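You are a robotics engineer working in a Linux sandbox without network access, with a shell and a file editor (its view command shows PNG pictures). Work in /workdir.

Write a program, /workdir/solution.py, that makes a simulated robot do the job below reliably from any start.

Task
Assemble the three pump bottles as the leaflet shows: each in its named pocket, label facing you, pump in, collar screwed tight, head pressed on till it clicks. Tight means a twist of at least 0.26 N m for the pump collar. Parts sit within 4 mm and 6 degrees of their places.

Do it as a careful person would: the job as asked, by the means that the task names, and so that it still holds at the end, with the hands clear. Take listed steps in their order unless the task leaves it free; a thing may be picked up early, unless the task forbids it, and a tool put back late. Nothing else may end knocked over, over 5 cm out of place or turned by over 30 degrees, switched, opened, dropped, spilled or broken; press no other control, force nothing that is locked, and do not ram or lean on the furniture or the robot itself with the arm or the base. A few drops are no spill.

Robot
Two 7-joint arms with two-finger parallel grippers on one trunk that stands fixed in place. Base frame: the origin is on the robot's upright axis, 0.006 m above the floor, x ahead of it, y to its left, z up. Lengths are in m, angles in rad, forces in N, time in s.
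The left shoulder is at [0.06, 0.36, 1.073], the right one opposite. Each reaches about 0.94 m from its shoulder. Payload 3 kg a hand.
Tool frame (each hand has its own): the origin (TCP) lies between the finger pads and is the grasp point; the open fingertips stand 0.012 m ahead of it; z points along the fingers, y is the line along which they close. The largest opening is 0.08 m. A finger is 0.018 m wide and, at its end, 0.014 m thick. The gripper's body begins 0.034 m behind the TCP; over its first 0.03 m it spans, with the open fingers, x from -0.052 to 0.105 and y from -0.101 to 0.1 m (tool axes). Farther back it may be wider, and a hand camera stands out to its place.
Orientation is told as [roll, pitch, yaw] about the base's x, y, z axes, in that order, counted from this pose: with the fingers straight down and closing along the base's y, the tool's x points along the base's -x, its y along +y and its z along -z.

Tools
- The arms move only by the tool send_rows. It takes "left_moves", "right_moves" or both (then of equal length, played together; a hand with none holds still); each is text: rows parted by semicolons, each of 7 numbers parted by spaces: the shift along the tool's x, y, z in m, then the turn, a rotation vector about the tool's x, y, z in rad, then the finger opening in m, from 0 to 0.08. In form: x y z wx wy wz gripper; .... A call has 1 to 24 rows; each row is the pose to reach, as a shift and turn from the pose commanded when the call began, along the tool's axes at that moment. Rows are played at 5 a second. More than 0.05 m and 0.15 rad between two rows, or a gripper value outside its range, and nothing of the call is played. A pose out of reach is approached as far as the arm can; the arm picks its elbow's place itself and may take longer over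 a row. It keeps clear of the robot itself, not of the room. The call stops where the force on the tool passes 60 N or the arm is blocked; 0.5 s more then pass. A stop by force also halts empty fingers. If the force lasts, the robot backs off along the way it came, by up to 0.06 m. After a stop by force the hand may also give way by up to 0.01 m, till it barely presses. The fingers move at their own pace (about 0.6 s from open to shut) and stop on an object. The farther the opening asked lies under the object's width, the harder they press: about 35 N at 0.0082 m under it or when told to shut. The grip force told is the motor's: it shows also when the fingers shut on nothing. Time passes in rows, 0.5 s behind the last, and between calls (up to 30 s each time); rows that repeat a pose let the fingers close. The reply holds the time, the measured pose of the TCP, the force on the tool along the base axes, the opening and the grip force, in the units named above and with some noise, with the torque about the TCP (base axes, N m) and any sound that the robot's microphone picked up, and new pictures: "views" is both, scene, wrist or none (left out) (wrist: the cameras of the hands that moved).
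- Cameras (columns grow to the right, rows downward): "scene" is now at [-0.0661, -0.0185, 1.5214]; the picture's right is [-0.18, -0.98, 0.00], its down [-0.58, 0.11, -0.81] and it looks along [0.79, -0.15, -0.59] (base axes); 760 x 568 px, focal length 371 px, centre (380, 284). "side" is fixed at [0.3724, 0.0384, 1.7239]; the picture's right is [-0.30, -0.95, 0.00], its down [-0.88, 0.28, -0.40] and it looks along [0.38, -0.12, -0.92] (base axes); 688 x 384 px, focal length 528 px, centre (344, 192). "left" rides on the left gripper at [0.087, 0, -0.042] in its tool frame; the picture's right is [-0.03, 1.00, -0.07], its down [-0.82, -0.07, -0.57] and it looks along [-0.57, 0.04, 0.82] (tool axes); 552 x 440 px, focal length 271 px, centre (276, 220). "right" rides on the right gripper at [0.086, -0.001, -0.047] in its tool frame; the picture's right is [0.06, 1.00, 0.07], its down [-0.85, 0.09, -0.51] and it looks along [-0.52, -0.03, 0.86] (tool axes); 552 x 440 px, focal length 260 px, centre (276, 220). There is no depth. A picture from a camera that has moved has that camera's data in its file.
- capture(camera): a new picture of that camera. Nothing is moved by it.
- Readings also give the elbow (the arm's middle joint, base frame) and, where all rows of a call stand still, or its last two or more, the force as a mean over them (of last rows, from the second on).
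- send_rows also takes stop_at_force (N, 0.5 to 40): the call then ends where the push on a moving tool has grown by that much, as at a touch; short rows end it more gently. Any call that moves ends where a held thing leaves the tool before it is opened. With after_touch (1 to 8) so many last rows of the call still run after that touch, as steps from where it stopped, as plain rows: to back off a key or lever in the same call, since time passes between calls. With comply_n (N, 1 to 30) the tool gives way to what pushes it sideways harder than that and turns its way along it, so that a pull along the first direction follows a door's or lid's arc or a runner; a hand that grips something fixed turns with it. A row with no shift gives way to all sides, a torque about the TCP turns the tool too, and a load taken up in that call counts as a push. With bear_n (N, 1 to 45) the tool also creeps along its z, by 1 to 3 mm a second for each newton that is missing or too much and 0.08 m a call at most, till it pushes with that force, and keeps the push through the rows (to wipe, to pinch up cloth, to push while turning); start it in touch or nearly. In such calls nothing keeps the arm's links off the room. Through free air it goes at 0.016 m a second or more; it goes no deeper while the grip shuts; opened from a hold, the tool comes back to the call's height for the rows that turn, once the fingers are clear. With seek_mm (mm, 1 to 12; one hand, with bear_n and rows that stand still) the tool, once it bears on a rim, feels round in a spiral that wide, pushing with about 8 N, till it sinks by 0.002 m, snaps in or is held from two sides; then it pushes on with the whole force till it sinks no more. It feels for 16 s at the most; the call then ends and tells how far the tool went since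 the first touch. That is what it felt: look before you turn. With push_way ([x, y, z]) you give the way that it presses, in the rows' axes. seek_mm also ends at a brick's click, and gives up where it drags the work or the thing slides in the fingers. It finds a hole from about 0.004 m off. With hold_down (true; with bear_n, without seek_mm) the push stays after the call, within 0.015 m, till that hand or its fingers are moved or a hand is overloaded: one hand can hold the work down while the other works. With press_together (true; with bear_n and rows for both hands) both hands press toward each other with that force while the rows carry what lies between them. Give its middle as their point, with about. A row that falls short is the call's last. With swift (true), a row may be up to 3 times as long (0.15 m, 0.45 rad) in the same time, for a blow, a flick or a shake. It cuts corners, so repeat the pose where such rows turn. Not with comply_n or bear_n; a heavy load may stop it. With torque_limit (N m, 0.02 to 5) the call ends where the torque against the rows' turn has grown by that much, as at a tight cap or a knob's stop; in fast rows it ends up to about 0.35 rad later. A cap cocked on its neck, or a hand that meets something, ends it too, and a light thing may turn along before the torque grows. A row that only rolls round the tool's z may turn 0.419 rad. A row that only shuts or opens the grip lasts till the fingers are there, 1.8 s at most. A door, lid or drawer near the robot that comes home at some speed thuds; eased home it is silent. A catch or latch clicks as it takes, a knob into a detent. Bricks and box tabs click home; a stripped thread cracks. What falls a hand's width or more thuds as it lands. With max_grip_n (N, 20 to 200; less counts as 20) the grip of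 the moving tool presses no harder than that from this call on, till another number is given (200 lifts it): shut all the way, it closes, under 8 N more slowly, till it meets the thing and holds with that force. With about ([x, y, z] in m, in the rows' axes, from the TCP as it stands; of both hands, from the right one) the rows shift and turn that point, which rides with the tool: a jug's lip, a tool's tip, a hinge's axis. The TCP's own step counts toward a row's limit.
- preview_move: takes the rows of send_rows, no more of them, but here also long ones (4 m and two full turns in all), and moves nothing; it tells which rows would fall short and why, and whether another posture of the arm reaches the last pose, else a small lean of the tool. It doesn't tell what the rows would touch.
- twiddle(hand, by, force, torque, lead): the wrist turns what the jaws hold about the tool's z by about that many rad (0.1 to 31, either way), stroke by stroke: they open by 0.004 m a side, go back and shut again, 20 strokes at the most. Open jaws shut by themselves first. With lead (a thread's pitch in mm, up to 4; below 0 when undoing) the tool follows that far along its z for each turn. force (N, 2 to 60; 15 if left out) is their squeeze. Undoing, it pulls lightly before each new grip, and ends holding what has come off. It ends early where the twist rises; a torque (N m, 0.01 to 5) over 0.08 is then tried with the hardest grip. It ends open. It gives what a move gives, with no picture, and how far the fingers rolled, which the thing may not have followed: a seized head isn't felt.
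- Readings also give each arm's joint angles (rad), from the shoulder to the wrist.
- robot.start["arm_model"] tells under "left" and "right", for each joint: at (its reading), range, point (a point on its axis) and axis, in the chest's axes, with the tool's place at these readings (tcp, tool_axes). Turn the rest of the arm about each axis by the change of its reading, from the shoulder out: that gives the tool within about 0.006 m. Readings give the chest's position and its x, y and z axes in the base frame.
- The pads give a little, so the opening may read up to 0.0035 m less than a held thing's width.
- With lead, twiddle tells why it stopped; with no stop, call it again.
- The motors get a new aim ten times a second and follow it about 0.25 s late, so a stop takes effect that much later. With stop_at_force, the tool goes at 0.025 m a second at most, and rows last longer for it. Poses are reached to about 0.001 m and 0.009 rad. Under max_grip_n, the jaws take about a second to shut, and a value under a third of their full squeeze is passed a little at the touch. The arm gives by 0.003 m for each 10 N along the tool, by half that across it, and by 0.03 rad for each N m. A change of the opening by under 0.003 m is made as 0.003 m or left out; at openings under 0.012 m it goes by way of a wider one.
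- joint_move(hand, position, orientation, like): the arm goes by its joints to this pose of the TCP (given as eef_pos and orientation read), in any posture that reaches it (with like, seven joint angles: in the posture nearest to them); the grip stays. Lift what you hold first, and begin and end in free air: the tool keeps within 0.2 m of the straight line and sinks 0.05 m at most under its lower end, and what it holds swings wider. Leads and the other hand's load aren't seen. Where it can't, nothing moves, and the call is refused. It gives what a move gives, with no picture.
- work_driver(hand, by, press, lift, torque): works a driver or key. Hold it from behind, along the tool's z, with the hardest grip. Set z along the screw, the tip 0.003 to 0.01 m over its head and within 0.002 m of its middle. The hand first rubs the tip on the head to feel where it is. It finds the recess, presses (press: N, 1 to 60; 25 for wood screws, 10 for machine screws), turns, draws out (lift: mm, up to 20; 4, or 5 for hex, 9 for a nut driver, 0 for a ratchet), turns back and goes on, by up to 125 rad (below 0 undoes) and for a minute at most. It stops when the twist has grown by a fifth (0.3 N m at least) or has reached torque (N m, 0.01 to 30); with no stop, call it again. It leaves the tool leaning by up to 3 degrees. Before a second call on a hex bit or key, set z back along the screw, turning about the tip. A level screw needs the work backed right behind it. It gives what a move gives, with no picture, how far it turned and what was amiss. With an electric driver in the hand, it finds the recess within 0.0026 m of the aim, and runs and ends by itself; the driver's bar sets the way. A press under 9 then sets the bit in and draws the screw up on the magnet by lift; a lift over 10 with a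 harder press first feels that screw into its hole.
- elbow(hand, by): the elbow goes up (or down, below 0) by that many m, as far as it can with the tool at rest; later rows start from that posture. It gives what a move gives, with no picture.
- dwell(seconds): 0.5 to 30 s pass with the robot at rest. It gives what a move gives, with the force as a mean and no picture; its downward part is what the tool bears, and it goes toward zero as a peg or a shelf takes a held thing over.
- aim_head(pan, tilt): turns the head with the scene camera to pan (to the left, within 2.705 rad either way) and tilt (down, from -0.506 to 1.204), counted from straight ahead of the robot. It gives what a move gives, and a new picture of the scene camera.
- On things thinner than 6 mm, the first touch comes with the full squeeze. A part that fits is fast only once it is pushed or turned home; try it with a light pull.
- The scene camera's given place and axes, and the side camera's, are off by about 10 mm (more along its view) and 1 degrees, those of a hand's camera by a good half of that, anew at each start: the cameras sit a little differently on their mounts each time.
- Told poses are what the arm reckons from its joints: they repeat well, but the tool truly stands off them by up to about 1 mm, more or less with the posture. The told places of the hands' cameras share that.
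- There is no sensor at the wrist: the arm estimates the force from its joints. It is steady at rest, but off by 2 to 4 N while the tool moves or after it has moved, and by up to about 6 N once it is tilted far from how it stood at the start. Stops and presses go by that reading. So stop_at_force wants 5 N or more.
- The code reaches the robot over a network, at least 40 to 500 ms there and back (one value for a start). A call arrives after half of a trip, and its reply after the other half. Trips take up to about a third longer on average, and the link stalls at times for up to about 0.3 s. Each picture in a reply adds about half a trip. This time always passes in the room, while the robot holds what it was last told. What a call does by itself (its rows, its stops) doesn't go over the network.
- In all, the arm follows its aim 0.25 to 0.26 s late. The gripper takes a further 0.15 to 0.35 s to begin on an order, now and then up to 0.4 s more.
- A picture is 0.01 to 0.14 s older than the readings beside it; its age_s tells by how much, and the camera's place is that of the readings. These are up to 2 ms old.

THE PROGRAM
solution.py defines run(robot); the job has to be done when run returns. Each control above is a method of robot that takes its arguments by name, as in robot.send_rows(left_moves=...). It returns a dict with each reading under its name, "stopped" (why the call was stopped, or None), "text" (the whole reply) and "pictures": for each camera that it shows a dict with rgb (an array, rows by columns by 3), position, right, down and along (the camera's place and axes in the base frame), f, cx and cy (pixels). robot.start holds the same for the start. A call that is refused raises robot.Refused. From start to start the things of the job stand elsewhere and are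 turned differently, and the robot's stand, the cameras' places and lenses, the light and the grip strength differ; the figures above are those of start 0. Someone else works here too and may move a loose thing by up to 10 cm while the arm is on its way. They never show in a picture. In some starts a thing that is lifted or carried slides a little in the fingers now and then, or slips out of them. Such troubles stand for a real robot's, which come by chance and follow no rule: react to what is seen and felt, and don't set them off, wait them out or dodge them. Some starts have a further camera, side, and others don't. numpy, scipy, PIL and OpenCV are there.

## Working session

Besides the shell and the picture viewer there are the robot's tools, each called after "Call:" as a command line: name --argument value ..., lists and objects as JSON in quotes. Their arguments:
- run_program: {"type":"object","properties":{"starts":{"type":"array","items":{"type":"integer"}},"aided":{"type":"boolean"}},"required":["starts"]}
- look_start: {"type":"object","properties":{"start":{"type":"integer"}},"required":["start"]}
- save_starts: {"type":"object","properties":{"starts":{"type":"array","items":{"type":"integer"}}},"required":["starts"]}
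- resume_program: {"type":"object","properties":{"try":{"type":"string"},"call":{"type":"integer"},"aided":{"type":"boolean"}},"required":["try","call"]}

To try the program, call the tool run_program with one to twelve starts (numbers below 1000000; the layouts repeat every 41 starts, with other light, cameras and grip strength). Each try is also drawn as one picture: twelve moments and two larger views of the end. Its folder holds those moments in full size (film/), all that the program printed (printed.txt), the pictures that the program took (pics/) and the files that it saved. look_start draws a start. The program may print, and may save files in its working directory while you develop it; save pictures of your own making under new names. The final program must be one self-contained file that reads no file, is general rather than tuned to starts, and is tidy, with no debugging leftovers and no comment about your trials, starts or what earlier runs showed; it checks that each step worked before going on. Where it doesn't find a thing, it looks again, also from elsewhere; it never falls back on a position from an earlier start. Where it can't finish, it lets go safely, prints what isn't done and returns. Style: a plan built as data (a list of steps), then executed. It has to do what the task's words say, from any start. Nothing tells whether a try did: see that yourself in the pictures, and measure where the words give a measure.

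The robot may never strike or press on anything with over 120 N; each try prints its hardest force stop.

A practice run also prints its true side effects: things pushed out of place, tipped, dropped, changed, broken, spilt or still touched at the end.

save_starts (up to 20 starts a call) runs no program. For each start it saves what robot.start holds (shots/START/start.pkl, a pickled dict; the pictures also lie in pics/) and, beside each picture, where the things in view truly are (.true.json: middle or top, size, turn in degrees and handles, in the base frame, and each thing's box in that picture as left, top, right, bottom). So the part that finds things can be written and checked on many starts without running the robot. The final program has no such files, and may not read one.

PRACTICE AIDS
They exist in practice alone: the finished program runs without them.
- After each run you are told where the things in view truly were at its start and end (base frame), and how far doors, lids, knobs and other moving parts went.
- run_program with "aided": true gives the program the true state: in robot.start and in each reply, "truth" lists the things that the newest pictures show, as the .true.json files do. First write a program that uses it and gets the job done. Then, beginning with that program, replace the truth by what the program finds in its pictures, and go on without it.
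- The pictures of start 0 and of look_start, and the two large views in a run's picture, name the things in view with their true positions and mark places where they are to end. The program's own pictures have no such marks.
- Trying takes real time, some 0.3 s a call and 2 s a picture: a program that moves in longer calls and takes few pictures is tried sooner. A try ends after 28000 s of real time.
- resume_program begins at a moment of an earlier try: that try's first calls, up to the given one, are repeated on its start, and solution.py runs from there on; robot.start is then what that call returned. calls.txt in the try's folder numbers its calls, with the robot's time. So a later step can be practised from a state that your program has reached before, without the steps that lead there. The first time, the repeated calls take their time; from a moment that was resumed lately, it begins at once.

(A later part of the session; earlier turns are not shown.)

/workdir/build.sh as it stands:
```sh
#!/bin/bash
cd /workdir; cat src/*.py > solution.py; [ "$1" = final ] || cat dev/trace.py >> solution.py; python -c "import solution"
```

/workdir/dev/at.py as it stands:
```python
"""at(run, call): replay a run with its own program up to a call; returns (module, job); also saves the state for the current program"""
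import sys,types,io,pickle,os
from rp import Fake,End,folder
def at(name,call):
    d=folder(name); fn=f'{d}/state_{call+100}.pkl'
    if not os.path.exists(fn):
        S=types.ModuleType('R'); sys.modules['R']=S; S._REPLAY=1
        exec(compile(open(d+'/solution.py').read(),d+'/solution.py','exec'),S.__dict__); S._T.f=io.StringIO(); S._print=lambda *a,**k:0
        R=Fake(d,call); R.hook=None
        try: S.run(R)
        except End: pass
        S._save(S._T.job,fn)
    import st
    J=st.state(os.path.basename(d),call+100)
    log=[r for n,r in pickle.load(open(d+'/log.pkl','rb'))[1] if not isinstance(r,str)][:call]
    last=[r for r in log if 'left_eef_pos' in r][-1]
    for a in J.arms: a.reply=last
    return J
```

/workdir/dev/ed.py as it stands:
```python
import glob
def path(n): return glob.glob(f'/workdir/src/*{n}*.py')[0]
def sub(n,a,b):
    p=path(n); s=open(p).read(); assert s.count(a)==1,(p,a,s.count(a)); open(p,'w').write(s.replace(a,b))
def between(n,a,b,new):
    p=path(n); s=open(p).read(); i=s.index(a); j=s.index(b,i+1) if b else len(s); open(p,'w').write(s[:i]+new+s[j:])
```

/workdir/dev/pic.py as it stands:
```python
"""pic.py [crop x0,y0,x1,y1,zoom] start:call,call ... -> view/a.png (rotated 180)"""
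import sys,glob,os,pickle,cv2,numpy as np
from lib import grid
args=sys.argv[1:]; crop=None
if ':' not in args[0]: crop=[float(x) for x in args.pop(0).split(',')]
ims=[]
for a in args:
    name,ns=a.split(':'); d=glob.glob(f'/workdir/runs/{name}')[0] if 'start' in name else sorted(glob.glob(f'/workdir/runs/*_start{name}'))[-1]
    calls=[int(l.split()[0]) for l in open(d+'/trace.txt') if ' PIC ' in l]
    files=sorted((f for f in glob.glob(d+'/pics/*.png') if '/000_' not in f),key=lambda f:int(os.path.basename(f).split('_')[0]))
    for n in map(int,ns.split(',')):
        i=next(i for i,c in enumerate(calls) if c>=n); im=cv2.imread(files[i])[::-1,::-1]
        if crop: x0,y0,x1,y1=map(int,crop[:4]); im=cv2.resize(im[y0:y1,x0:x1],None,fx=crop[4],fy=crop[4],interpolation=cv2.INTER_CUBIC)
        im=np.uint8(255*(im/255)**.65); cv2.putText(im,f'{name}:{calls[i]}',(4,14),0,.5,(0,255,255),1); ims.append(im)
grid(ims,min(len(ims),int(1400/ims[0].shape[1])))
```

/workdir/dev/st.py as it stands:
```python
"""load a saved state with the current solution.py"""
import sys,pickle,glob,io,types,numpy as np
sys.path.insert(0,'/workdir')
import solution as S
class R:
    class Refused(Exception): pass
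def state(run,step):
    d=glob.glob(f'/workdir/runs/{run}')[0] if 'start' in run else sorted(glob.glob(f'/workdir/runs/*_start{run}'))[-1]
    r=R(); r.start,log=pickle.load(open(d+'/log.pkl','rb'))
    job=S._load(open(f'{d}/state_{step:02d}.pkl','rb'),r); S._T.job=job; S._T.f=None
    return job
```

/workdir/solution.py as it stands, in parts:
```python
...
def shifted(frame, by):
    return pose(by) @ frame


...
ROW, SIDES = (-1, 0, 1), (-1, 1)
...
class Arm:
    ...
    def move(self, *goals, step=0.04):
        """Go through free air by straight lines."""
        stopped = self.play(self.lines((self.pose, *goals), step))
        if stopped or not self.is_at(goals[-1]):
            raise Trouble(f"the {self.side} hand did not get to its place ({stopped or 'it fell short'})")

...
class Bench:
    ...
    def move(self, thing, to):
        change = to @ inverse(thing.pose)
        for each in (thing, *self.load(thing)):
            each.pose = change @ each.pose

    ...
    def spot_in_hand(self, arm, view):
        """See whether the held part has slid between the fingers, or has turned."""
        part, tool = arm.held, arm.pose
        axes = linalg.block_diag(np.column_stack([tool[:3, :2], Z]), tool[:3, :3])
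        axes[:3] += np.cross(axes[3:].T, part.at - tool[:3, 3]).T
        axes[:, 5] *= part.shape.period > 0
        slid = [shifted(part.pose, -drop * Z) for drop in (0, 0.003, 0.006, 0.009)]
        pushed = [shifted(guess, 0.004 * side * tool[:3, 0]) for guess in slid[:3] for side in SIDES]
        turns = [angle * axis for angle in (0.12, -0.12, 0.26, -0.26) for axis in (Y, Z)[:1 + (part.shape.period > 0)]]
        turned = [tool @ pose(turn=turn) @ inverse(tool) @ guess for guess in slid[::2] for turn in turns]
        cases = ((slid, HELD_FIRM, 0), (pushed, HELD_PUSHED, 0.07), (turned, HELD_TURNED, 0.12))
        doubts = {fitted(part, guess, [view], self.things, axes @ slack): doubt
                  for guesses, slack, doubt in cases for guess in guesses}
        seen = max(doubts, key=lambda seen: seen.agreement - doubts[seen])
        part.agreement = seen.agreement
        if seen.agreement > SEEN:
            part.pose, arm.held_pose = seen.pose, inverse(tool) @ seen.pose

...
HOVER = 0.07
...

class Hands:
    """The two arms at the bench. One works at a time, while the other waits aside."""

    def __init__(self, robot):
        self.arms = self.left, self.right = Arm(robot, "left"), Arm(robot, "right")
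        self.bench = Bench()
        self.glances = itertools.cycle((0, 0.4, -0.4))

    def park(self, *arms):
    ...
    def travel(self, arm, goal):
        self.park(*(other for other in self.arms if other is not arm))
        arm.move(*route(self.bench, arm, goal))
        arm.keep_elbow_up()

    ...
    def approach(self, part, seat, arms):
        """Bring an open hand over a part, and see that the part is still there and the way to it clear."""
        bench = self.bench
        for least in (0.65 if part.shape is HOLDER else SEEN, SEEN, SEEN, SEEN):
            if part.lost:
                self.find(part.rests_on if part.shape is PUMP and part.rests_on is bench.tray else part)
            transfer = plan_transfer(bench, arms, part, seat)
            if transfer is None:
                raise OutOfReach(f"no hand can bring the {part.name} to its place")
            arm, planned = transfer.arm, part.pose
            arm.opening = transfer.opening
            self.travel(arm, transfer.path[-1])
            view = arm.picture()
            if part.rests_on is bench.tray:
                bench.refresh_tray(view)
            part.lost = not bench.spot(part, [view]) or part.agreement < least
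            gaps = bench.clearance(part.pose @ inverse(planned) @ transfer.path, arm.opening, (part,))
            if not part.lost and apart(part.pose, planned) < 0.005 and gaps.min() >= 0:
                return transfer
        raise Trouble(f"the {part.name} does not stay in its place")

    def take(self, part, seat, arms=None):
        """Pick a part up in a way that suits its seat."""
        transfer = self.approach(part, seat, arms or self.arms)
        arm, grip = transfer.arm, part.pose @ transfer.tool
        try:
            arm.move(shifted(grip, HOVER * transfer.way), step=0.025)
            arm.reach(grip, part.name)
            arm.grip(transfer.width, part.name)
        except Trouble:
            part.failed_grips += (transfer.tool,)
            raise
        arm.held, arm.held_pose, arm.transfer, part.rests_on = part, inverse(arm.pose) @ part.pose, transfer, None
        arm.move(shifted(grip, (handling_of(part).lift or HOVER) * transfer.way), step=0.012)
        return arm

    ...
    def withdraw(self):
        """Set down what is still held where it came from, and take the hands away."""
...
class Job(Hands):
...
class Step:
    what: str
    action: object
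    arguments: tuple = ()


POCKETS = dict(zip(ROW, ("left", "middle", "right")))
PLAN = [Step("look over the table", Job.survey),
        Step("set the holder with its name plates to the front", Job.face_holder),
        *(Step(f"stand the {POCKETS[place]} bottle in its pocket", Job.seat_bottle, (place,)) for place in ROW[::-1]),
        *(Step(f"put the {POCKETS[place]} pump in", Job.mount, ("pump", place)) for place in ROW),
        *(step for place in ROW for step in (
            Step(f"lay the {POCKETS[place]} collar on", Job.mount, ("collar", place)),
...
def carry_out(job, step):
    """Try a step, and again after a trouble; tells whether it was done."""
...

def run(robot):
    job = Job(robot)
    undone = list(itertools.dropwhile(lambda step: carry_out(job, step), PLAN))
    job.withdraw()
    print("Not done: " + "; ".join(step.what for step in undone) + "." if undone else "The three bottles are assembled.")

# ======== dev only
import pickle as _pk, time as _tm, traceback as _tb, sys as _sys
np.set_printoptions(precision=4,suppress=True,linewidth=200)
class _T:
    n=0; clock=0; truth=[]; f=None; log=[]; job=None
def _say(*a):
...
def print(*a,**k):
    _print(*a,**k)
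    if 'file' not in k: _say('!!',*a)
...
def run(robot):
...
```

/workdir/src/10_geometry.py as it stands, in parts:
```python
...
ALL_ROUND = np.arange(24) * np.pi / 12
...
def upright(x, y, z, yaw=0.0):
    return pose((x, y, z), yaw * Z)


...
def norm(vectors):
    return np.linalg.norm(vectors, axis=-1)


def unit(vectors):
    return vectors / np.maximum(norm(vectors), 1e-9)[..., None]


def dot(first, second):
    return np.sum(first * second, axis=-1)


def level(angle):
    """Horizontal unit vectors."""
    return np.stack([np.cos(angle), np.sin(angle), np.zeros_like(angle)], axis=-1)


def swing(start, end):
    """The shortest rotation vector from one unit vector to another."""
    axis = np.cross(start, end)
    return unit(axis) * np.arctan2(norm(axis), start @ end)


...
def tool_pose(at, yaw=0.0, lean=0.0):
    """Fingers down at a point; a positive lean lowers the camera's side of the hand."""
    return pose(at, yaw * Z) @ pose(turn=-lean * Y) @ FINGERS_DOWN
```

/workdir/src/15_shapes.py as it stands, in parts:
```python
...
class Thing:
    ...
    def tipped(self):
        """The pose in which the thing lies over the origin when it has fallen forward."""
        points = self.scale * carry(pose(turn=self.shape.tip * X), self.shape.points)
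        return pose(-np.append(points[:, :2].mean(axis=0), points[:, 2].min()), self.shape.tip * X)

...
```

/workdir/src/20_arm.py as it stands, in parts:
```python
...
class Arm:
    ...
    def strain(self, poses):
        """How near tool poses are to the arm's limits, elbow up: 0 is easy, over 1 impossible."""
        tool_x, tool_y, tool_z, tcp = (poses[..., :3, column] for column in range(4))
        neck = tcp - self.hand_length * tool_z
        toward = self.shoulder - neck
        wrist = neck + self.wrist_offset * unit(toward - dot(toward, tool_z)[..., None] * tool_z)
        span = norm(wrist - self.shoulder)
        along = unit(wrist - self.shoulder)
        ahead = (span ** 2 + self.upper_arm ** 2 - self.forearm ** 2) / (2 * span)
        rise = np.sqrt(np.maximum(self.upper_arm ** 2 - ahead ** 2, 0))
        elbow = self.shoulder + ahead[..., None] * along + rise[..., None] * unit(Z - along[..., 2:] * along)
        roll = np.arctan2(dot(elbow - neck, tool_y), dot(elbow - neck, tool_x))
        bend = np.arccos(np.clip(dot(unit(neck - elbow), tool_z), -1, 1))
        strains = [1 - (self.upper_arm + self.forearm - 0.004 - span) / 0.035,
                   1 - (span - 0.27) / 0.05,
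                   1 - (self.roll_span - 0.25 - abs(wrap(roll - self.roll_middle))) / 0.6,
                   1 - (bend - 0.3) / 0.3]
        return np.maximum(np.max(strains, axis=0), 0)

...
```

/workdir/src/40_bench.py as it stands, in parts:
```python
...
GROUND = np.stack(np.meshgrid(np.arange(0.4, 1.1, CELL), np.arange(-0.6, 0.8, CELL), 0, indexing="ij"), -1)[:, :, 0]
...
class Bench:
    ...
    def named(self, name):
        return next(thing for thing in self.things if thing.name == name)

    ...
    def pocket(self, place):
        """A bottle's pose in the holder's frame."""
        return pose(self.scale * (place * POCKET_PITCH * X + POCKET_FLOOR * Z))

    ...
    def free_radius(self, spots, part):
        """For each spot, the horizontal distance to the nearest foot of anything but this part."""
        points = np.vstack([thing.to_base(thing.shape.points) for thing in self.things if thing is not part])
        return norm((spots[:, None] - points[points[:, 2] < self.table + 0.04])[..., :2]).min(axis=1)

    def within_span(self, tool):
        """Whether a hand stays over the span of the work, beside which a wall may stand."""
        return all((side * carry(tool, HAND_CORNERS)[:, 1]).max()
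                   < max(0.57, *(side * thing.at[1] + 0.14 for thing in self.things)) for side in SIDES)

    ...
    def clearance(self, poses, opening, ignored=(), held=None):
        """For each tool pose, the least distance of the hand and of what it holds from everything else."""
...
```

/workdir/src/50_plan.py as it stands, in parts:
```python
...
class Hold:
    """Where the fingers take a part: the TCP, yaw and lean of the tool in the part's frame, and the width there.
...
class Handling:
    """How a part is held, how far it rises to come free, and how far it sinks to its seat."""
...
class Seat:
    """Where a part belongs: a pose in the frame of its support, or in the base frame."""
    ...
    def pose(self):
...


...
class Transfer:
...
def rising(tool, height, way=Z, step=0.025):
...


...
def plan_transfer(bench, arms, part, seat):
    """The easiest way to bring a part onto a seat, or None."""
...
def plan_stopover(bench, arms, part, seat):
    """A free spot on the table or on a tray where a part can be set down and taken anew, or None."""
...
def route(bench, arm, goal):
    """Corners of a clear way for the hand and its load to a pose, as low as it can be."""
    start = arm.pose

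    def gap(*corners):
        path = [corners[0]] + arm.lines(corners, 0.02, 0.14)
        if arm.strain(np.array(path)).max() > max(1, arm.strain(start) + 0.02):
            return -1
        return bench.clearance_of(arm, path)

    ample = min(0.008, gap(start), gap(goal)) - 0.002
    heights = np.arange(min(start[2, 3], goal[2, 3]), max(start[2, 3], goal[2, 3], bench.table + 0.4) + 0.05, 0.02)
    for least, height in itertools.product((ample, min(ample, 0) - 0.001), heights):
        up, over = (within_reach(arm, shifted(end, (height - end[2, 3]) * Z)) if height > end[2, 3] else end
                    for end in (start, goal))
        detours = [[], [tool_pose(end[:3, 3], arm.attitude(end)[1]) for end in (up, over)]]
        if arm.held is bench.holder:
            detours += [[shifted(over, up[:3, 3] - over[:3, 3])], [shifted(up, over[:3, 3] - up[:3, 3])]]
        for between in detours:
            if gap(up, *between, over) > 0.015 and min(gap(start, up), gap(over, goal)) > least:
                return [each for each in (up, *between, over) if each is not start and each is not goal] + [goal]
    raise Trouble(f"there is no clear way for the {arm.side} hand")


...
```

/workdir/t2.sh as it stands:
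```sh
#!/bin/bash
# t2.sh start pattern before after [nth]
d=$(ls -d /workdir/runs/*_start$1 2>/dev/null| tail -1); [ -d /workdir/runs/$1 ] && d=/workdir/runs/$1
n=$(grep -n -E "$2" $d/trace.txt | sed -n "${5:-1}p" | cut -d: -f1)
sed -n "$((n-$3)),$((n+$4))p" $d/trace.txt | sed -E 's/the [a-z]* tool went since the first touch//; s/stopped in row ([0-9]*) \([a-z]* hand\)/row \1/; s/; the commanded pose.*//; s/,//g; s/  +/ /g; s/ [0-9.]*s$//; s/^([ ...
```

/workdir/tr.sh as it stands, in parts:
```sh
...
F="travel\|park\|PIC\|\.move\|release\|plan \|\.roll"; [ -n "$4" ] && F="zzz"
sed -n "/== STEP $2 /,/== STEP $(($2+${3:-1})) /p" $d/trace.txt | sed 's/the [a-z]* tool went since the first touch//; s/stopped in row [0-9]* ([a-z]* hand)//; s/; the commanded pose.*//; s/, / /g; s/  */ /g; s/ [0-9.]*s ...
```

```bash
cd /workdir/dev && python - <<'E'
from ed import *
sub('20_','''        bend = np.arccos(np.clip(dot(unit(neck - elbow), tool_z), -1, 1))
''','''        forearm = neck - elbow
''')
sub('20_','''                   1 - (bend - 0.3) / 0.3]''','''                   1 - (angle_between(forearm, tool_z) - 0.3) / 0.3,
                   1 - (2.0 - angle_between(np.cross(forearm, tool_z), np.cross(Z, forearm))) / 0.4,
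                   1 - (1.3 - angle_between(tool_z, -Z)) / 0.4]''')
sub('10_','''def swing(start, end):
    """The shortest rotation vector from one unit vector to another."""
    axis = np.cross(start, end)
    return unit(axis) * np.arctan2(norm(axis), start @ end)''','''def angle_between(first, second):
    return np.arctan2(norm(np.cross(first, second)), dot(first, second))


def swing(start, end):
    """The shortest rotation vector from one direction to another."""
    return unit(np.cross(start, end)) * angle_between(start, end)''')
sub('50_','''            if gap(up, *between, over) > 0.015 and min(gap(start, up), gap(over, goal)) > least:
''','''            if gap(up, *between, over) > 0.015 and min(gap(start, up), gap(over, goal)) > least:
''')
E
cd .. && ./build.sh && cd dev; export OMP_NUM_THREADS=1 OPENBLAS_NUM_THREADS=1; timeout 570 python dryb.py 0 2 2>&1 | tail -20
```

```text
031_start227 2 13 no hand can bring the bottle to its place [0.66 0.28] neck toward 19 True 0 gap 1.000 16s
031_start228 2 18 no hand can bring the bottle to its place [0.87 0.38] neck toward 50 True 0 gap 1.000 12s
031_start228 2 19 no hand can bring the bottle to its place [0.87 0.39] neck toward 100 True 0 gap 1.000 14s
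031_start228 3 21 there is no clear way for the left hand [0.78 0.23] neck toward 127 True 22 gap 1.000 2s
031_start229 3 26 no hand can bring the bottle to its place [0.54 0.43] neck toward 113 True 0 gap 1.000 14s
031_start229 4 28 there is no clear way for the left hand [0.6  0.41] neck toward 166 True 14 gap 1.000 3s
031_start230 2 30 no hand can bring the bottle to its place [0.74 0.41] neck toward -72 True 0 gap 1.000 14s
031_start230 3 33 ok [0.84 0.35] neck toward -173 False 350 gap 0.012 33s
032_start226 2 37 no hand can bring the bottle to its place [0.72 0.21] neck toward -69 True 0 gap 1.000 13s
032_start226 2 36 ok [0.71 0.26] neck toward 25 False 348 gap -0.000 25s
032_start231 2 43 ok [0.79 0.37] neck toward -57 False 351 gap 0.012 29s
032_start233 2 55 no hand can bring the bottle to its place [0.78 0.26] neck toward -151 True 0 gap 1.000 16s
032_start233 4 58 there is no clear way for the left hand [0.7  0.32] neck toward 153 True 20 gap 1.000 3s
032_start233 3 57 no hand can bring the bottle to its place [0.66 0.27] neck toward -38 True 0 gap 1.000 13s
032_start235 2 67 no hand can bring the bottle to its place [0.7  0.34] neck toward 35 True 0 gap 1.000 16s
Counter({'ok': 58, 'no hand can bring the bottle to its place': 9, 'there is no clear way for the left hand': 3, None: 2})
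```

```bash
cd /workdir/dev && python - <<'E'
from ed import *
sub('60_','''class Hands:''','''@contextlib.contextmanager
def trying(transfer, part):
    """Note a grip that ends in a trouble, so that another is preferred the next time."""
    try:
        yield
    except Trouble:
        part.failed_grips += (transfer.tool,)
        raise


class Hands:''')
sub('60_','''            self.travel(arm, transfer.path[-1])
''','''            with trying(transfer, part):
                self.travel(arm, transfer.path[-1])
''')
sub('60_','''        try:
            arm.move(shifted(grip, HOVER''','''        with trying(transfer, part):
            arm.move(shifted(grip, HOVER''')
sub('60_','''        except Trouble:
            part.failed_grips += (transfer.tool,)
            raise
        arm.held, arm''','''        arm.held, arm''')
sub('70_','''    arguments: tuple = ()
''','''    arguments: tuple = ()
    any_order: bool = False
''')
sub('70_','''Job.seat_bottle, (place,)) for place in ROW[::-1]),''','''Job.seat_bottle, (place,), any_order=True)
          for place in ROW[::-1]),''')
between('70_','def run(robot):',None,'''def run(robot):
    job, undone = Job(robot), list(PLAN)
    while undone:
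        due = list(itertools.takewhile(lambda step: step.any_order, undone)) or undone[:1]
        done = next((step for step in due if carry_out(job, step)), None)
        if done is None:
            break
        undone.remove(done)
    job.withdraw()
    print(f"Not done: {'; '.join(step.what for step in undone)}." if undone else "The three bottles are assembled.")
''')
E
cd .. && ./build.sh && echo "_DROP=('bottle',); _TO=5" >> solution.py
```

```text
(no output)
```

Call:
run_program --starts '[231,227,230,233]' --aided true

```text
start 231: the program ran to its end; ended at 343 s after 171 calls; force stops 0; side effects: none; picture: runs/033_start231/film.png
truly, at the start (base frame, m): stone bottle holder middle [0.805, 0.124, 0.758], turned 53.0 degrees; brown shampoo bottle middle [0.661, 0.472, 0.806], turned 139.0 degrees; pump with dip tube middle [0.826, -0.152, 0.829], turned 47.0 degrees; green conditioner bottle middle [0.668, 0.331, 0.806], turned -112.0 degrees; pump with dip tube middle [0.828, -0.232, 0.829], turned 176.0 degrees; blue body wash bottle middle [0.759, 0.383, 0.806], turned 4.0 degrees; pump with dip tube middle [0.83, -0.313, 0.829], turned 166.0 degrees; pump collar middle [0.751, -0.144, 0.753], turned 2.0 degrees; pump head middle [0.665, -0.166, 0.756], turned 96.0 degrees; pump collar middle [0.765, -0.227, 0.753], turned -35.0 degrees; pump head middle [0.675, -0.219, 0.756], turned 130.0 degrees; pump collar middle [0.757, -0.294, 0.753], turned 1.0 degrees; pump head middle [0.69, -0.304, 0.756], turned 74.0 degrees; bottle tray middle [0.704, 0.388, 0.747], turned -83.0 degrees; pump tray middle [0.759, -0.234, 0.803], turned -89.0 degrees
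truly, at the end (base frame, m): stone bottle holder middle [0.67, 0.08, 0.758], turned -83.0 degrees; brown shampoo bottle middle [0.66, 0.17, 0.812], turned -82.0 degrees; pump with dip tube middle [0.826, -0.152, 0.829], turned 47.0 degrees; green conditioner bottle middle [0.671, 0.08, 0.812], turned -84.0 degrees; pump with dip tube middle [0.828, -0.232, 0.829], turned 176.0 degrees; blue body wash bottle middle [0.681, -0.009, 0.812], turned -83.0 degrees; pump with dip tube middle [0.83, -0.313, 0.829], turned 166.0 degrees; pump collar middle [0.751, -0.144, 0.753], turned 2.0 degrees; pump head middle [0.665, -0.166, 0.756], turned 96.0 degrees; pump collar middle [0.765, -0.227, 0.753], turned -35.0 degrees; pump head middle [0.675, -0.219, 0.756], turned 130.0 degrees; pump collar middle [0.757, -0.294, 0.753], turned 1.0 degrees; pump head middle [0.69, -0.304, 0.756], turned 74.0 degrees
Trying to stand the right bottle in its pocket: the blue bottle slipped out of the fingers.
Trying to stand the middle bottle in its pocket: the green bottle slipped out of the fingers.
Trying to stand the left bottle in its pocket: the brown bottle slipped out of the fingers.
The three bottles are assembled.
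clock 343.1 calls 171 cpu 52

start 227: the program ran to its end; ended at 364 s after 122 calls; force stops 0; side effects: pump bottle wash was dropped, not set down; picture: runs/033_start227/film.png
truly, at the start (base frame, m): stone bottle holder middle [0.77, 0.094, 0.763], turned 156.0 degrees; brown shampoo bottle middle [0.672, 0.365, 0.806], turned 147.0 degrees; pump with dip tube middle [0.719, -0.161, 0.825], turned 152.0 degrees; green conditioner bottle middle [0.779, 0.393, 0.806], turned 129.0 degrees; pump with dip tube middle [0.734, -0.23, 0.825], turned 109.0 degrees; blue body wash bottle middle [0.729, 0.499, 0.806], turned -130.0 degrees; pump with dip tube middle [0.749, -0.298, 0.825], turned 133.0 degrees; pump collar middle [0.644, -0.162, 0.759], turned 18.0 degrees; pump head middle [0.582, -0.171, 0.761], turned 177.0 degrees; pump collar middle [0.682, -0.257, 0.759], turned -130.0 degrees; pump head middle [0.605, -0.27, 0.761], turned 108.0 degrees; pump collar middle [0.663, -0.321, 0.759], turned -16.0 degrees; pump head middle [0.626, -0.348, 0.761], turned 19.0 degrees; bottle tray middle [0.741, 0.397, 0.754], turned -110.0 degrees; pump tray middle [0.674, -0.243, 0.802], turned -78.0 degrees
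truly, at the end (base frame, m): stone bottle holder middle [0.631, 0.061, 0.763], turned -90.0 degrees; brown shampoo bottle middle [0.634, 0.17, 0.804], turned 20.0 degrees; pump with dip tube middle [0.719, -0.161, 0.825], turned 152.0 degrees; green conditioner bottle middle [0.823, 0.099, 0.771], turned -97.0 degrees; pump with dip tube middle [0.734, -0.23, 0.825], turned 109.0 degrees; blue body wash bottle middle [0.631, -0.018, 0.81], turned -90.0 degrees; pump with dip tube middle [0.749, -0.298, 0.825], turned 133.0 degrees; pump collar middle [0.644, -0.162, 0.759], turned 18.0 degrees; pump head middle [0.582, -0.171, 0.761], turned 177.0 degrees; pump collar middle [0.682, -0.257, 0.759], turned -130.0 degrees; pump head middle [0.605, -0.27, 0.761], turned 108.0 degrees; pump collar middle [0.663, -0.321, 0.759], turned -16.0 degrees; pump head middle [0.626, -0.348, 0.761], turned 19.0 degrees
Trying to stand the right bottle in its pocket: the blue bottle slipped out of the fingers.
Trying to stand the middle bottle in its pocket: the green bottle slipped out of the fingers.
Trying to stand the middle bottle in its pocket: the green bottle is not to be found.
Trying to stand the middle bottle in its pocket: the green bottle is not to be found.
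Trying to stand the middle bottle in its pocket: no hand can bring the green bottle to its place.
Trying to stand the middle bottle in its pocket: no hand can bring the green bottle to its place.
Trying to stand the left bottle in its pocket: the brown bottle slipped out of the fingers.
Trying to stand the left bottle in its pocket: no hand can bring the brown bottle to its place.
Trying to stand the left bottle in its pocket: no hand can bring the brown bottle to its place.
Trying to stand the left bottle in its pocket: no hand can bring the brown bottle to its place.
Trying to stand the left bottle in its pocket: no hand can bring the brown bottle to its place.
Not done: stand the middle bottle in its pocket; stand the left bottle in its pocket.
clock 364.1 calls 122 cpu 136

start 230: the program ran to its end; ended at 498 s after 164 calls; force stops 0; side effects: none; picture: runs/033_start230/film.png
truly, at the start (base frame, m): stone bottle holder middle [0.826, 0.049, 0.758], turned 53.0 degrees; brown shampoo bottle middle [0.748, 0.279, 0.806], turned -147.0 degrees; pump with dip tube middle [0.744, -0.17, 0.828], turned 14.0 degrees; green conditioner bottle middle [0.841, 0.392, 0.806], turned 25.0 degrees; pump with dip tube middle [0.742, -0.249, 0.828], turned -58.0 degrees; blue body wash bottle middle [0.73, 0.408, 0.806], turned -165.0 degrees; pump with dip tube middle [0.741, -0.329, 0.828], turned 124.0 degrees; pump collar middle [0.661, -0.15, 0.753], turned -63.0 degrees; pump head middle [0.583, -0.153, 0.756], turned -154.0 degrees; pump collar middle [0.647, -0.236, 0.753], turned -53.0 degrees; pump head middle [0.609, -0.259, 0.756], turned 54.0 degrees; pump collar middle [0.676, -0.334, 0.753], turned 158.0 degrees; pump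 head middle [0.575, -0.314, 0.756], turned -111.0 degrees; pump tray middle [0.673, -0.248, 0.803], turned -91.0 degrees
truly, at the end (base frame, m): stone bottle holder middle [0.63, 0.069, 0.758], turned -90.0 degrees; brown shampoo bottle middle [0.63, 0.107, 0.805], turned 90.0 degrees; pump with dip tube middle [0.744, -0.17, 0.828], turned 14.0 degrees; green conditioner bottle middle [0.867, 0.269, 0.78], turned 42.0 degrees; pump with dip tube middle [0.742, -0.249, 0.828], turned -58.0 degrees; blue body wash bottle middle [0.63, -0.02, 0.811], turned -91.0 degrees; pump with dip tube middle [0.741, -0.329, 0.828], turned 124.0 degrees; pump collar middle [0.661, -0.15, 0.753], turned -63.0 degrees; pump head middle [0.583, -0.153, 0.756], turned -154.0 degrees; pump collar middle [0.647, -0.236, 0.753], turned -53.0 degrees; pump head middle [0.609, -0.259, 0.756], turned 54.0 degrees; pump collar middle [0.676, -0.334, 0.753], turned 158.0 degrees; pump head middle [0.575, -0.314, 0.756], turned -111.0 degrees
Trying to look over the table: the table was not felt where it is seen.
Trying to stand the right bottle in its pocket: the blue bottle slipped out of the fingers.
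Trying to stand the middle bottle in its pocket: the green bottle slipped out of the fingers.
Trying to stand the middle bottle in its pocket: no hand can bring the green bottle to its place.
Trying to stand the middle bottle in its pocket: no hand can bring the green bottle to its place.
Trying to stand the middle bottle in its pocket: no hand can bring the green bottle to its place.
Trying to stand the middle bottle in its pocket: no hand can bring the green bottle to its place.
Trying to stand the left bottle in its pocket: the brown bottle slipped out of the fingers.
Trying to stand the left bottle in its pocket: no hand can bring the brown bottle to its place.
Trying to stand the left bottle in its pocket: no hand can bring the brown bottle to its place.
Trying to stand the left bottle in its pocket: no hand can bring the brown bottle to its place.
Trying to stand the left bottle in its pocket: no hand can bring the brown bottle to its place.
Not done: stand the middle bottle in its pocket; stand the left bottle in its pocket.
clock 498.1 calls 164 cpu 199

start 233: the program ran to its end; ended at 312 s after 122 calls; force stops 0; side effects: none; picture: runs/033_start233/film.png
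truly, at the start (base frame, m): stone bottle holder middle [0.745, 0.139, 0.763], turned -176.0 degrees; brown shampoo bottle middle [0.688, 0.337, 0.805], turned -170.0 degrees; pump with dip tube middle [0.733, -0.118, 0.825], turned -7.0 degrees; green conditioner bottle middle [0.718, 0.492, 0.805], turned -4.0 degrees; pump with dip tube middle [0.735, -0.187, 0.825], turned -88.0 degrees; blue body wash bottle middle [0.787, 0.385, 0.805], turned -155.0 degrees; pump with dip tube middle [0.736, -0.257, 0.825], turned 144.0 degrees; pump collar middle [0.662, -0.121, 0.759], turned 138.0 degrees; pump head middle [0.583, -0.115, 0.761], turned -89.0 degrees; pump collar middle [0.674, -0.209, 0.759], turned -115.0 degrees; pump head middle [0.595, -0.172, 0.761], turned 30.0 degrees; pump collar middle [0.676, -0.276, 0.759], turned -8.0 degrees; pump head middle [0.585, -0.269, 0.761], turned -116.0 degrees; pump tray middle [0.674, -0.189, 0.802], turned -89.0 degrees; bottle tray middle [0.749, 0.42, 0.754], turned -101.0 degrees
truly, at the end (base frame, m): stone bottle holder middle [0.612, 0.115, 0.763], turned -90.0 degrees; brown shampoo bottle middle [0.629, 0.254, 0.797], turned -88.0 degrees; pump with dip tube middle [0.733, -0.118, 0.825], turned -7.0 degrees; green conditioner bottle middle [0.797, 0.478, 0.775], turned -137.0 degrees; pump with dip tube middle [0.735, -0.187, 0.825], turned -88.0 degrees; blue body wash bottle middle [0.612, 0.037, 0.81], turned -89.0 degrees; pump with dip tube middle [0.736, -0.257, 0.825], turned 144.0 degrees; pump collar middle [0.662, -0.121, 0.759], turned 138.0 degrees; pump head middle [0.583, -0.115, 0.761], turned -89.0 degrees; pump collar middle [0.674, -0.209, 0.759], turned -115.0 degrees; pump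 head middle [0.595, -0.172, 0.761], turned 30.0 degrees; pump collar middle [0.676, -0.276, 0.759], turned -8.0 degrees; pump head middle [0.585, -0.269, 0.761], turned -116.0 degrees
Trying to stand the right bottle in its pocket: the blue bottle slipped out of the fingers.
Trying to stand the middle bottle in its pocket: the green bottle slipped out of the fingers.
Trying to stand the middle bottle in its pocket: no hand can bring the green bottle to its place.
Trying to stand the middle bottle in its pocket: no hand can bring the green bottle to its place.
Trying to stand the middle bottle in its pocket: no hand can bring the green bottle to its place.
Trying to stand the middle bottle in its pocket: no hand can bring the green bottle to its place.
Trying to stand the left bottle in its pocket: the brown bottle slipped out of the fingers.
Trying to stand the left bottle in its pocket: the brown bottle is not to be found.
Trying to stand the left bottle in its pocket: the brown bottle is not to be found.
Trying to stand the left bottle in its pocket: the brown bottle is not to be found.
Trying to stand the left bottle in its pocket: the brown bottle is not to be found.
Not done: stand the middle bottle in its pocket; stand the left bottle in its pocket.
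clock 311.7 calls 122 cpu 118
```

```bash
cd /workdir && for s in 231 227 230 233; do echo "--- $s"; awk '/DROP/{print} /find.look.picture/{p=$1;f=1} /spot [a-z]* bottle/{if(f)print p,$0; f=0} /slipped/{print "slip"}' runs/033_start$s/trace.txt | sed 's/  */ /g' | cut -c1-150; done; ./t2.sh 230 "not felt" 4 0 | cut -c1-150; cd dev; python pic.py 227:$(grep find.look ../runs/033_start227/trace.txt | awk '{print $1}' | tail -3 | head -2 | paste -sd,) 230:$(grep find.look ../runs/033_start230/trace.txt | awk '{print $1}' | tail -3 | head -2| paste -sd,) 233:$(grep find.look ../runs/033_start233/trace.txt | awk '{print $1}' | tail -9 | head -2| paste -sd,); python - <<'E'
import cv2
im=cv2.imread('/workdir/view/a.png'); cv2.imwrite('/workdir/view/a.png',cv2.resize(im,None,fx=.75,fy=.75,interpolation=cv2.INTER_AREA))
E
```

```text
--- 231
DROP blue bottle 1 10
slip
65 spot blue bottle True 0.76 moved [ 14. 71.5 -59.1] 14.7 err [-0. -0.2 0.9] yaw -1 tilt 0/0 5.6s
DROP green bottle 9 18
slip
99 spot green bottle True 0.68 moved [ 3.9 -71.5 -59.4] 2.7 err [ 3. 0.5 -5.1] yaw -6 tilt 0/0 5.1s
DROP brown bottle 5 14
slip
145 spot brown bottle True 0.74 moved [ 8.8 29.6 -59.4] -7.7 err [-0.1 0.6 0.9] yaw 0 tilt 0/0 5.3s
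--- 227
DROP blue bottle 17 24
slip
DROP green bottle 15 24
slip
91 spot green bottle False 0.42 moved [0. 0. 0.] 0.0 err [-175.1 -1.8 95.9] yaw -9 tilt 0/90 5.5s
96 spot green bottle False 0.41 moved [0. 0. 0.] 0.0 err [-175.1 -1.8 95.9] yaw -9 tilt 0/90 4.9s
101 spot green bottle True 0.55 moved [101.8 7.8 -36.8] 18.0 err [-19.2 3.8 0.8] yaw 9 tilt 94/90 5.3s
DROP brown bottle 18 24
slip
115 spot brown bottle True 0.48 moved [ 29.4 -47.4 -17.9] 28.9 err [ 9.2 -1. -11.8] yaw -97 tilt 92/90 5.4s
--- 230
DROP blue bottle 7 16
slip
91 spot blue bottle True 0.83 moved [ -30.7 93.3 -115.7] -37.0 err [-0.3 -0.9 1.9] yaw 3 tilt 91/90 5.6s
107 spot blue bottle True 0.83 moved [0.5 0.3 0. ] 0.3 err [ 0.5 -0.4 1.2] yaw -1 tilt 0/0 4.6s
DROP green bottle 6 15
slip
145 spot green bottle True 0.73 moved [ 59.9 29.9 -113.4] -31.4 err [ 3.6 -0.5 -0.9] yaw -87 tilt 84/83 5.3s
DROP brown bottle 8 17
slip
161 spot brown bottle True 0.52 moved [-12.8 -72.1 -31.7] 17.9 err [ 20. -49.8 -40.3] yaw -177 tilt 98/90 5.1s
--- 233
DROP blue bottle 2 11
slip
59 spot blue bottle True 0.76 moved [ 20.2 34.3 -120.7] -6.4 err [1. 0.8 0.2] yaw -0 tilt 0/0 5.6s
DROP green bottle 1 10
slip
90 spot green bottle True 0.69 moved [ 28. 2.2 -115.9] -11.1 err [1.1 1.3 1.2] yaw 155 tilt 90/90 5.1s
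DROP brown bottle 6 15
slip
104 spot brown bottle False 0.39 moved [0. 0. 0.] 0.0 err [10.7 -7.5 67.7] yaw -32 tilt 0/58 5.4s
109 spot brown bottle False 0.31 moved [0. 0. 0.] 0.0 err [10.7 -7.5 67.7] yaw -32 tilt 0/58 5.1s
114 spot brown bottle False 0.30 moved [0. 0. 0.] 0.0 err [10.7 -7.5 67.7] yaw -32 tilt 0/58 5.1s
119 spot brown bottle False 0.40 moved [0. 0. 0.] 0.0 err [10.7 -7.5 67.7] yaw -32 tilt 0/58 5.1s
25 r travel.move [.6213 -.2335 .97] [-.002 -.082 -.096] F [-.8 -.4 .8] M .12 w .08 0
26 PIC right survey.look.picture
27 r travel.move [.675 -.0499 .7715] [-.001 -.002 .004] F [-1.2 -.9 1.3] M .25 w .0 33
28 r touch_table.feel [.6749 -.05 .7713] [.0 -.002 .004] F [-.4 .1 1.2] M .15 w .0 33 TOUCH
!! Trying to look over the table: the table was not felt where it is seen.
```

View /workdir/view/a.png

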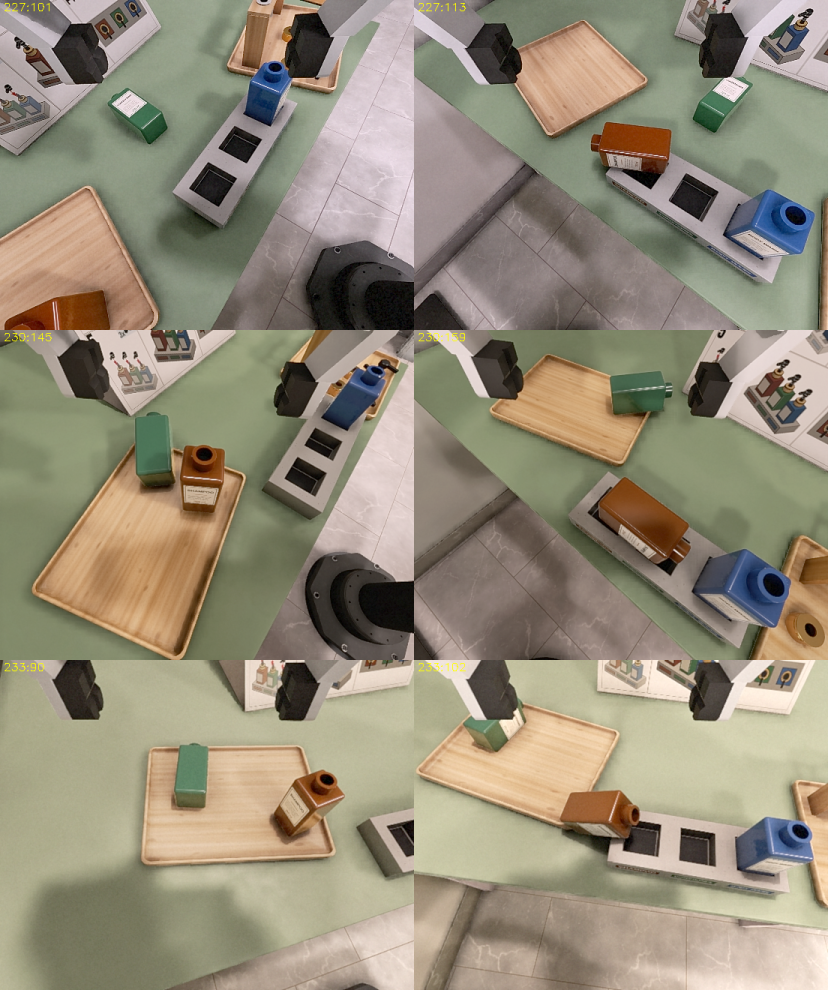

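```bash
cd /workdir/dev && cat > q4.py <<'E'
from at import at
from st import S,np
import sys
for n,c,nm in (('227',101,'green'),('227',115,'brown'),('230',145,'green'),('233',90,'green')):
    J=at(n,c); B=J.bench; p=B.named(nm+' bottle'); print(n,nm,p.at,p.pose[:3,2])
    for a in J.arms[:1+(p.at[1]<.2)]:
      for h in (.088,.05):
          o=[]
          for lean in (.8,1,1.2,1.4,1.57,1.9,-1.1,-1.3,-1.57,-1.9):
            T=max((p.pose@S.tool_pose(p.scale*(h*S.Z-.012*np.sign(lean)*S.level(y)),y,lean) for y in S.ALL_ROUND[::6]),key=lambda T:-T[2,2])
            path=np.array(S.rising(T,.07)); s=a.strain(path).max(); g=B.clearance(path,.072,(p,)).min()
            o.append('%s:%s%s%s'%(lean,'S'*int(s>.95),'G'*int(g<0),'W'*(not B.within_span(T))))
          print('    ',a.side[0],h,*o)
    spots=np.vstack([S.GROUND[::12,::12][B.room[::12,::12]>.045]+B.table*S.Z,B.bottle_spots]); print(len(spots),(B.free_radius(spots,p)>.075).sum(),spots[B.free_radius(spots,p)>.075][:,:2].round(2).tolist())
E
timeout 550 python q4.py
```

```text
227 green [0.7496 0.105  0.7757] [ 0.9966 -0.0414 -0.0709]
     l 0.088 0.8:SG 1:SG 1.2:SG 1.4:S 1.57:S 1.9: -1.1:SG -1.3:SG -1.57:S -1.9:
     l 0.05 0.8:SG 1:SG 1.2:S 1.4:S 1.57:S 1.9: -1.1:SG -1.3:S -1.57:S -1.9:
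     r 0.088 0.8:SG 1:SG 1.2:SG 1.4:S 1.57:S 1.9:S -1.1:SG -1.3:SG -1.57:S -1.9:S
     r 0.05 0.8:SG 1:SG 1.2:S 1.4:S 1.57:S 1.9:S -1.1:SG -1.3:S -1.57:S -1.9:S
71 55 [[0.64, 0.6], [0.64, 0.66], [0.64, 0.72], [0.7, 0.66], [0.7, 0.72], [0.76, 0.0], [0.76, 0.06], [0.76, 0.12], [0.76, 0.18], [0.76, 0.6], [0.76, 0.66], [0.76, 0.72], [0.82, -0.06], [0.82, 0.0], [0.82, 0.06], [0.82, 0.12], [0.82, 0.18], [0.82, 0.6], [0.82, 0.66], [0.82, 0.72], [0.88, -0.3], [0.88, -0.24], [0.88, -0.18], [0.88, -0.12], [0.88, -0.06], [0.88, 0.0], [0.88, 0.06], [0.88, 0.12], [0.88, 0.18], [0.88, 0.24], [0.88, 0.6], [0.88, 0.66], [0.88, 0.72], [0.94, -0.36], [0.94, -0.3], [0.94, -0.24], [0.94, -0.18], [0.94, 0.36], [0.94, 0.42], [0.94, 0.54], [0.94, 0.6], [0.94, 0.66], [0.94, 0.72], [1.0, -0.36], [1.0, -0.3], [1.0, -0.24], [1.0, 0.36], [1.0, 0.42], [1.0, 0.48], [1.0, 0.54], [1.0, 0.6], [1.0, 0.66], [1.0, 0.72], [0.78, 0.39], [0.73, 0.5]]
227 brown [0.666  0.1197 0.7937] [-0.4181  0.908  -0.0275]
     l 0.088 0.8:G 1:G 1.2:SG 1.4:SG 1.57:SG 1.9:SG -1.1:G -1.3:G -1.57:G -1.9:G
     l 0.05 0.8: 1:G 1.2:SG 1.4:S 1.57:S 1.9:SG -1.1:G -1.3: -1.57: -1.9:G
     r 0.088 0.8:SG 1:SG 1.2:G 1.4:G 1.57:G 1.9:G -1.1:SG -1.3:SG -1.57:SG -1.9:G
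     r 0.05 0.8:S 1:G 1.2:G 1.4: 1.57: 1.9:G -1.1:SG -1.3:S -1.57:S -1.9:G
71 47 [[0.64, 0.6], [0.64, 0.66], [0.64, 0.72], [0.7, 0.66], [0.7, 0.72], [0.76, 0.0], [0.76, 0.6], [0.76, 0.66], [0.76, 0.72], [0.82, -0.06], [0.82, 0.0], [0.82, 0.6], [0.82, 0.66], [0.82, 0.72], [0.88, -0.3], [0.88, -0.24], [0.88, -0.18], [0.88, -0.12], [0.88, -0.06], [0.88, 0.0], [0.88, 0.24], [0.88, 0.6], [0.88, 0.66], [0.88, 0.72], [0.94, -0.36], [0.94, -0.3], [0.94, -0.24], [0.94, -0.18], [0.94, 0.36], [0.94, 0.42], [0.94, 0.54], [0.94, 0.6], [0.94, 0.66], [0.94, 0.72], [1.0, -0.36], [1.0, -0.3], [1.0, -0.24], [1.0, 0.36], [1.0, 0.42], [1.0, 0.48], [1.0, 0.54], [1.0, 0.6], [1.0, 0.66], [1.0, 0.72], [0.67, 0.36], [0.78, 0.39], [0.73, 0.5]]
230 green [0.8295 0.3138 0.7725] [ 0.6678 -0.7367  0.1067]
     l 0.088 0.8:SG 1:SG 1.2:S 1.4:S 1.57:S 1.9: -1.1:SG -1.3:SG -1.57:S -1.9:S
     l 0.05 0.8:SG 1:SG 1.2:S 1.4:S 1.57: 1.9:G -1.1:S -1.3:S -1.57:S -1.9:SG
58 47 [[0.64, 0.54], [0.64, 0.6], [0.64, 0.66], [0.64, 0.72], [0.7, 0.6], [0.7, 0.66], [0.7, 0.72], [0.76, 0.0], [0.76, 0.06], [0.76, 0.12], [0.76, 0.6], [0.76, 0.66], [0.82, 0.0], [0.82, 0.06], [0.82, 0.12], [0.82, 0.6], [0.82, 0.66], [0.88, -0.36], [0.88, -0.3], [0.88, -0.24], [0.88, -0.18], [0.88, -0.12], [0.88, -0.06], [0.88, 0.0], [0.88, 0.06], [0.88, 0.12], [0.88, 0.18], [0.88, 0.6], [0.88, 0.66], [0.94, -0.36], [0.94, -0.3], [0.94, -0.24], [0.94, 0.48], [0.94, 0.54], [0.94, 0.6], [0.94, 0.66], [1.0, -0.36], [1.0, -0.3], [1.0, 0.3], [1.0, 0.36], [1.0, 0.42], [1.0, 0.48], [1.0, 0.54], [1.0, 0.6], [1.0, 0.66], [0.84, 0.39], [0.73, 0.41]]
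233 green [0.7463 0.4945 0.7758] [ 0.9597 -0.281   0.0062]
     l 0.088 0.8:S 1:S 1.2:S 1.4:S 1.57: 1.9: -1.1:S -1.3:S -1.57:S -1.9:S
     l 0.05 0.8:S 1:S 1.2:S 1.4: 1.57: 1.9: -1.1:S -1.3:S -1.57:S -1.9:S
70 53 [[0.58, 0.42], [0.58, 0.48], [0.58, 0.54], [0.58, 0.6], [0.58, 0.66], [0.58, 0.72], [0.64, 0.66], [0.64, 0.72], [0.7, 0.66], [0.7, 0.72], [0.76, 0.06], [0.76, 0.12], [0.76, 0.18], [0.76, 0.66], [0.76, 0.72], [0.82, 0.06], [0.82, 0.12], [0.82, 0.18], [0.82, 0.66], [0.82, 0.72], [0.88, -0.3], [0.88, -0.24], [0.88, -0.18], [0.88, -0.12], [0.88, -0.06], [0.88, 0.0], [0.88, 0.06], [0.88, 0.12], [0.88, 0.18], [0.88, 0.24], [0.88, 0.6], [0.88, 0.66], [0.88, 0.72], [0.94, -0.3], [0.94, -0.24], [0.94, -0.18], [0.94, -0.12], [0.94, 0.42], [0.94, 0.48], [0.94, 0.6], [0.94, 0.66], [0.94, 0.72], [1.0, -0.3], [1.0, -0.24], [1.0, -0.18], [1.0, 0.42], [1.0, 0.48], [1.0, 0.54], [1.0, 0.6], [1.0, 0.66], [1.0, 0.72], [0.72, 0.49], [0.79, 0.39]]
```

```bash
cd /workdir/dev && python - <<'E'
from ed import *
between('50_','''        holds = [Hold(size * (0.088''','''        return Handling(holds, 0.02, HOVER''','''        holds = [Hold(size * (height * Z - 0.012 * np.sign(lean) * level(yaw)), yaw, 0.052 * size, 0, True, lean)
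                 for height, leans in ((0.088, (0.8, -1.15)), (0.06, (1.6, -1.6)), (0.03, (1.6, -1.6)))
                 for lean in leans for yaw in ALL_ROUND[::6]]
''')
E
cd .. && ./build.sh && cd dev && cat > q5.py <<'E'
from at import at
from st import S,np
import sys,time
for n,c,nm in (('227',101,'green'),('227',115,'brown'),('230',145,'green'),('233',90,'green')):
    J=at(n,c); B=J.bench; p=B.named(nm+' bottle'); print(n,nm,p.at,p.pose[:3,2])
    for spot in B.bottle_spots[B.free_radius(B.bottle_spots,p)>.075]:
        o=[]
        for yaw in S.ALL_ROUND[::3]:
            stop=S.upright(*spot,yaw+np.pi/2)@p.tipped(); t=S.plan_transfer(B,J.arms,p,S.Seat(None,stop))
            act,p.pose=p.pose,stop
            c=min(getattr(S.plan_transfer(B,J.arms,p,S.Seat(None,S.upright(*p.at[:2],B.table,y))),'cost',9) for y in S.ALL_ROUND[::3]); p.pose=act
            o.append('%d:%.1f/%.1f'%(np.degrees(yaw),t.cost if t else 9,c))
        print('  ',spot[:2],*o)
    t0=time.time(); s=S.plan_stopover(B,J.arms,p,S.Seat(B.holder,B.pocket(0))); print(s and (s.pose[:3,3],s.pose[:3,2]),time.time()-t0)
E
timeout 550 python q5.py
```

```text
227 green [0.7496 0.105  0.7757] [ 0.9966 -0.0414 -0.0709]
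   [0.7792 0.3923] 0:9.0/9.0 45:9.0/9.0 90:9.0/1.0 135:9.0/9.0 180:9.0/9.0 224:9.0/1.8 270:9.0/9.0 315:9.0/9.0
   [0.729 0.498] 0:9.0/9.0 45:9.0/9.0 90:9.0/9.0 135:9.0/9.0 180:9.0/2.0 224:9.0/0.5 270:9.0/1.3 315:9.0/9.0
None 23.909218311309814
227 brown [0.666  0.1197 0.7937] [-0.4181  0.908  -0.0275]
   [0.672  0.3643] 0:9.0/0.6 45:9.0/0.1 90:9.0/0.5 135:9.0/0.2 180:9.0/1.3 224:9.0/0.6 270:9.0/1.0 315:9.0/0.7
   [0.7792 0.3923] 0:9.0/2.0 45:9.0/1.3 90:9.0/0.5 135:9.0/0.5 180:9.0/0.6 224:9.0/0.5 270:9.0/0.6 315:9.0/9.0
   [0.729 0.498] 0:9.0/1.3 45:9.0/9.0 90:9.0/9.0 135:9.0/9.0 180:9.0/0.7 224:9.0/0.4 270:9.0/0.5 315:9.0/9.0
(array([0.64  , 0.24  , 0.7475]), array([0., 0., 1.])) 5.397696018218994
230 green [0.8295 0.3138 0.7725] [ 0.6678 -0.7367  0.1067]
   [0.8405 0.3917] 0:9.0/9.0 45:9.0/9.0 90:9.0/9.0 135:9.0/0.6 180:9.0/9.0 224:9.0/2.4 270:9.0/1.4 315:9.0/9.0
   [0.7296 0.4073] 0:9.0/6.2 45:9.0/0.8 90:9.0/1.2 135:9.0/9.0 180:9.0/9.0 224:9.0/9.0 270:9.0/5.6 315:9.0/9.0
None 20.741868257522583
233 green [0.7463 0.4945 0.7758] [ 0.9597 -0.281   0.0062]
   [0.719  0.4933] 0:9.0/1.8 45:9.0/9.0 90:9.0/9.0 135:9.0/9.0 180:9.0/2.8 224:9.0/0.5 270:9.0/1.0 315:9.0/9.0
   [0.7882 0.3861] 0:9.0/9.0 45:9.0/9.0 90:9.0/0.5 135:9.0/9.0 180:9.0/9.0 224:9.0/9.0 270:9.0/9.0 315:9.0/9.0
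None 21.855041980743408
```

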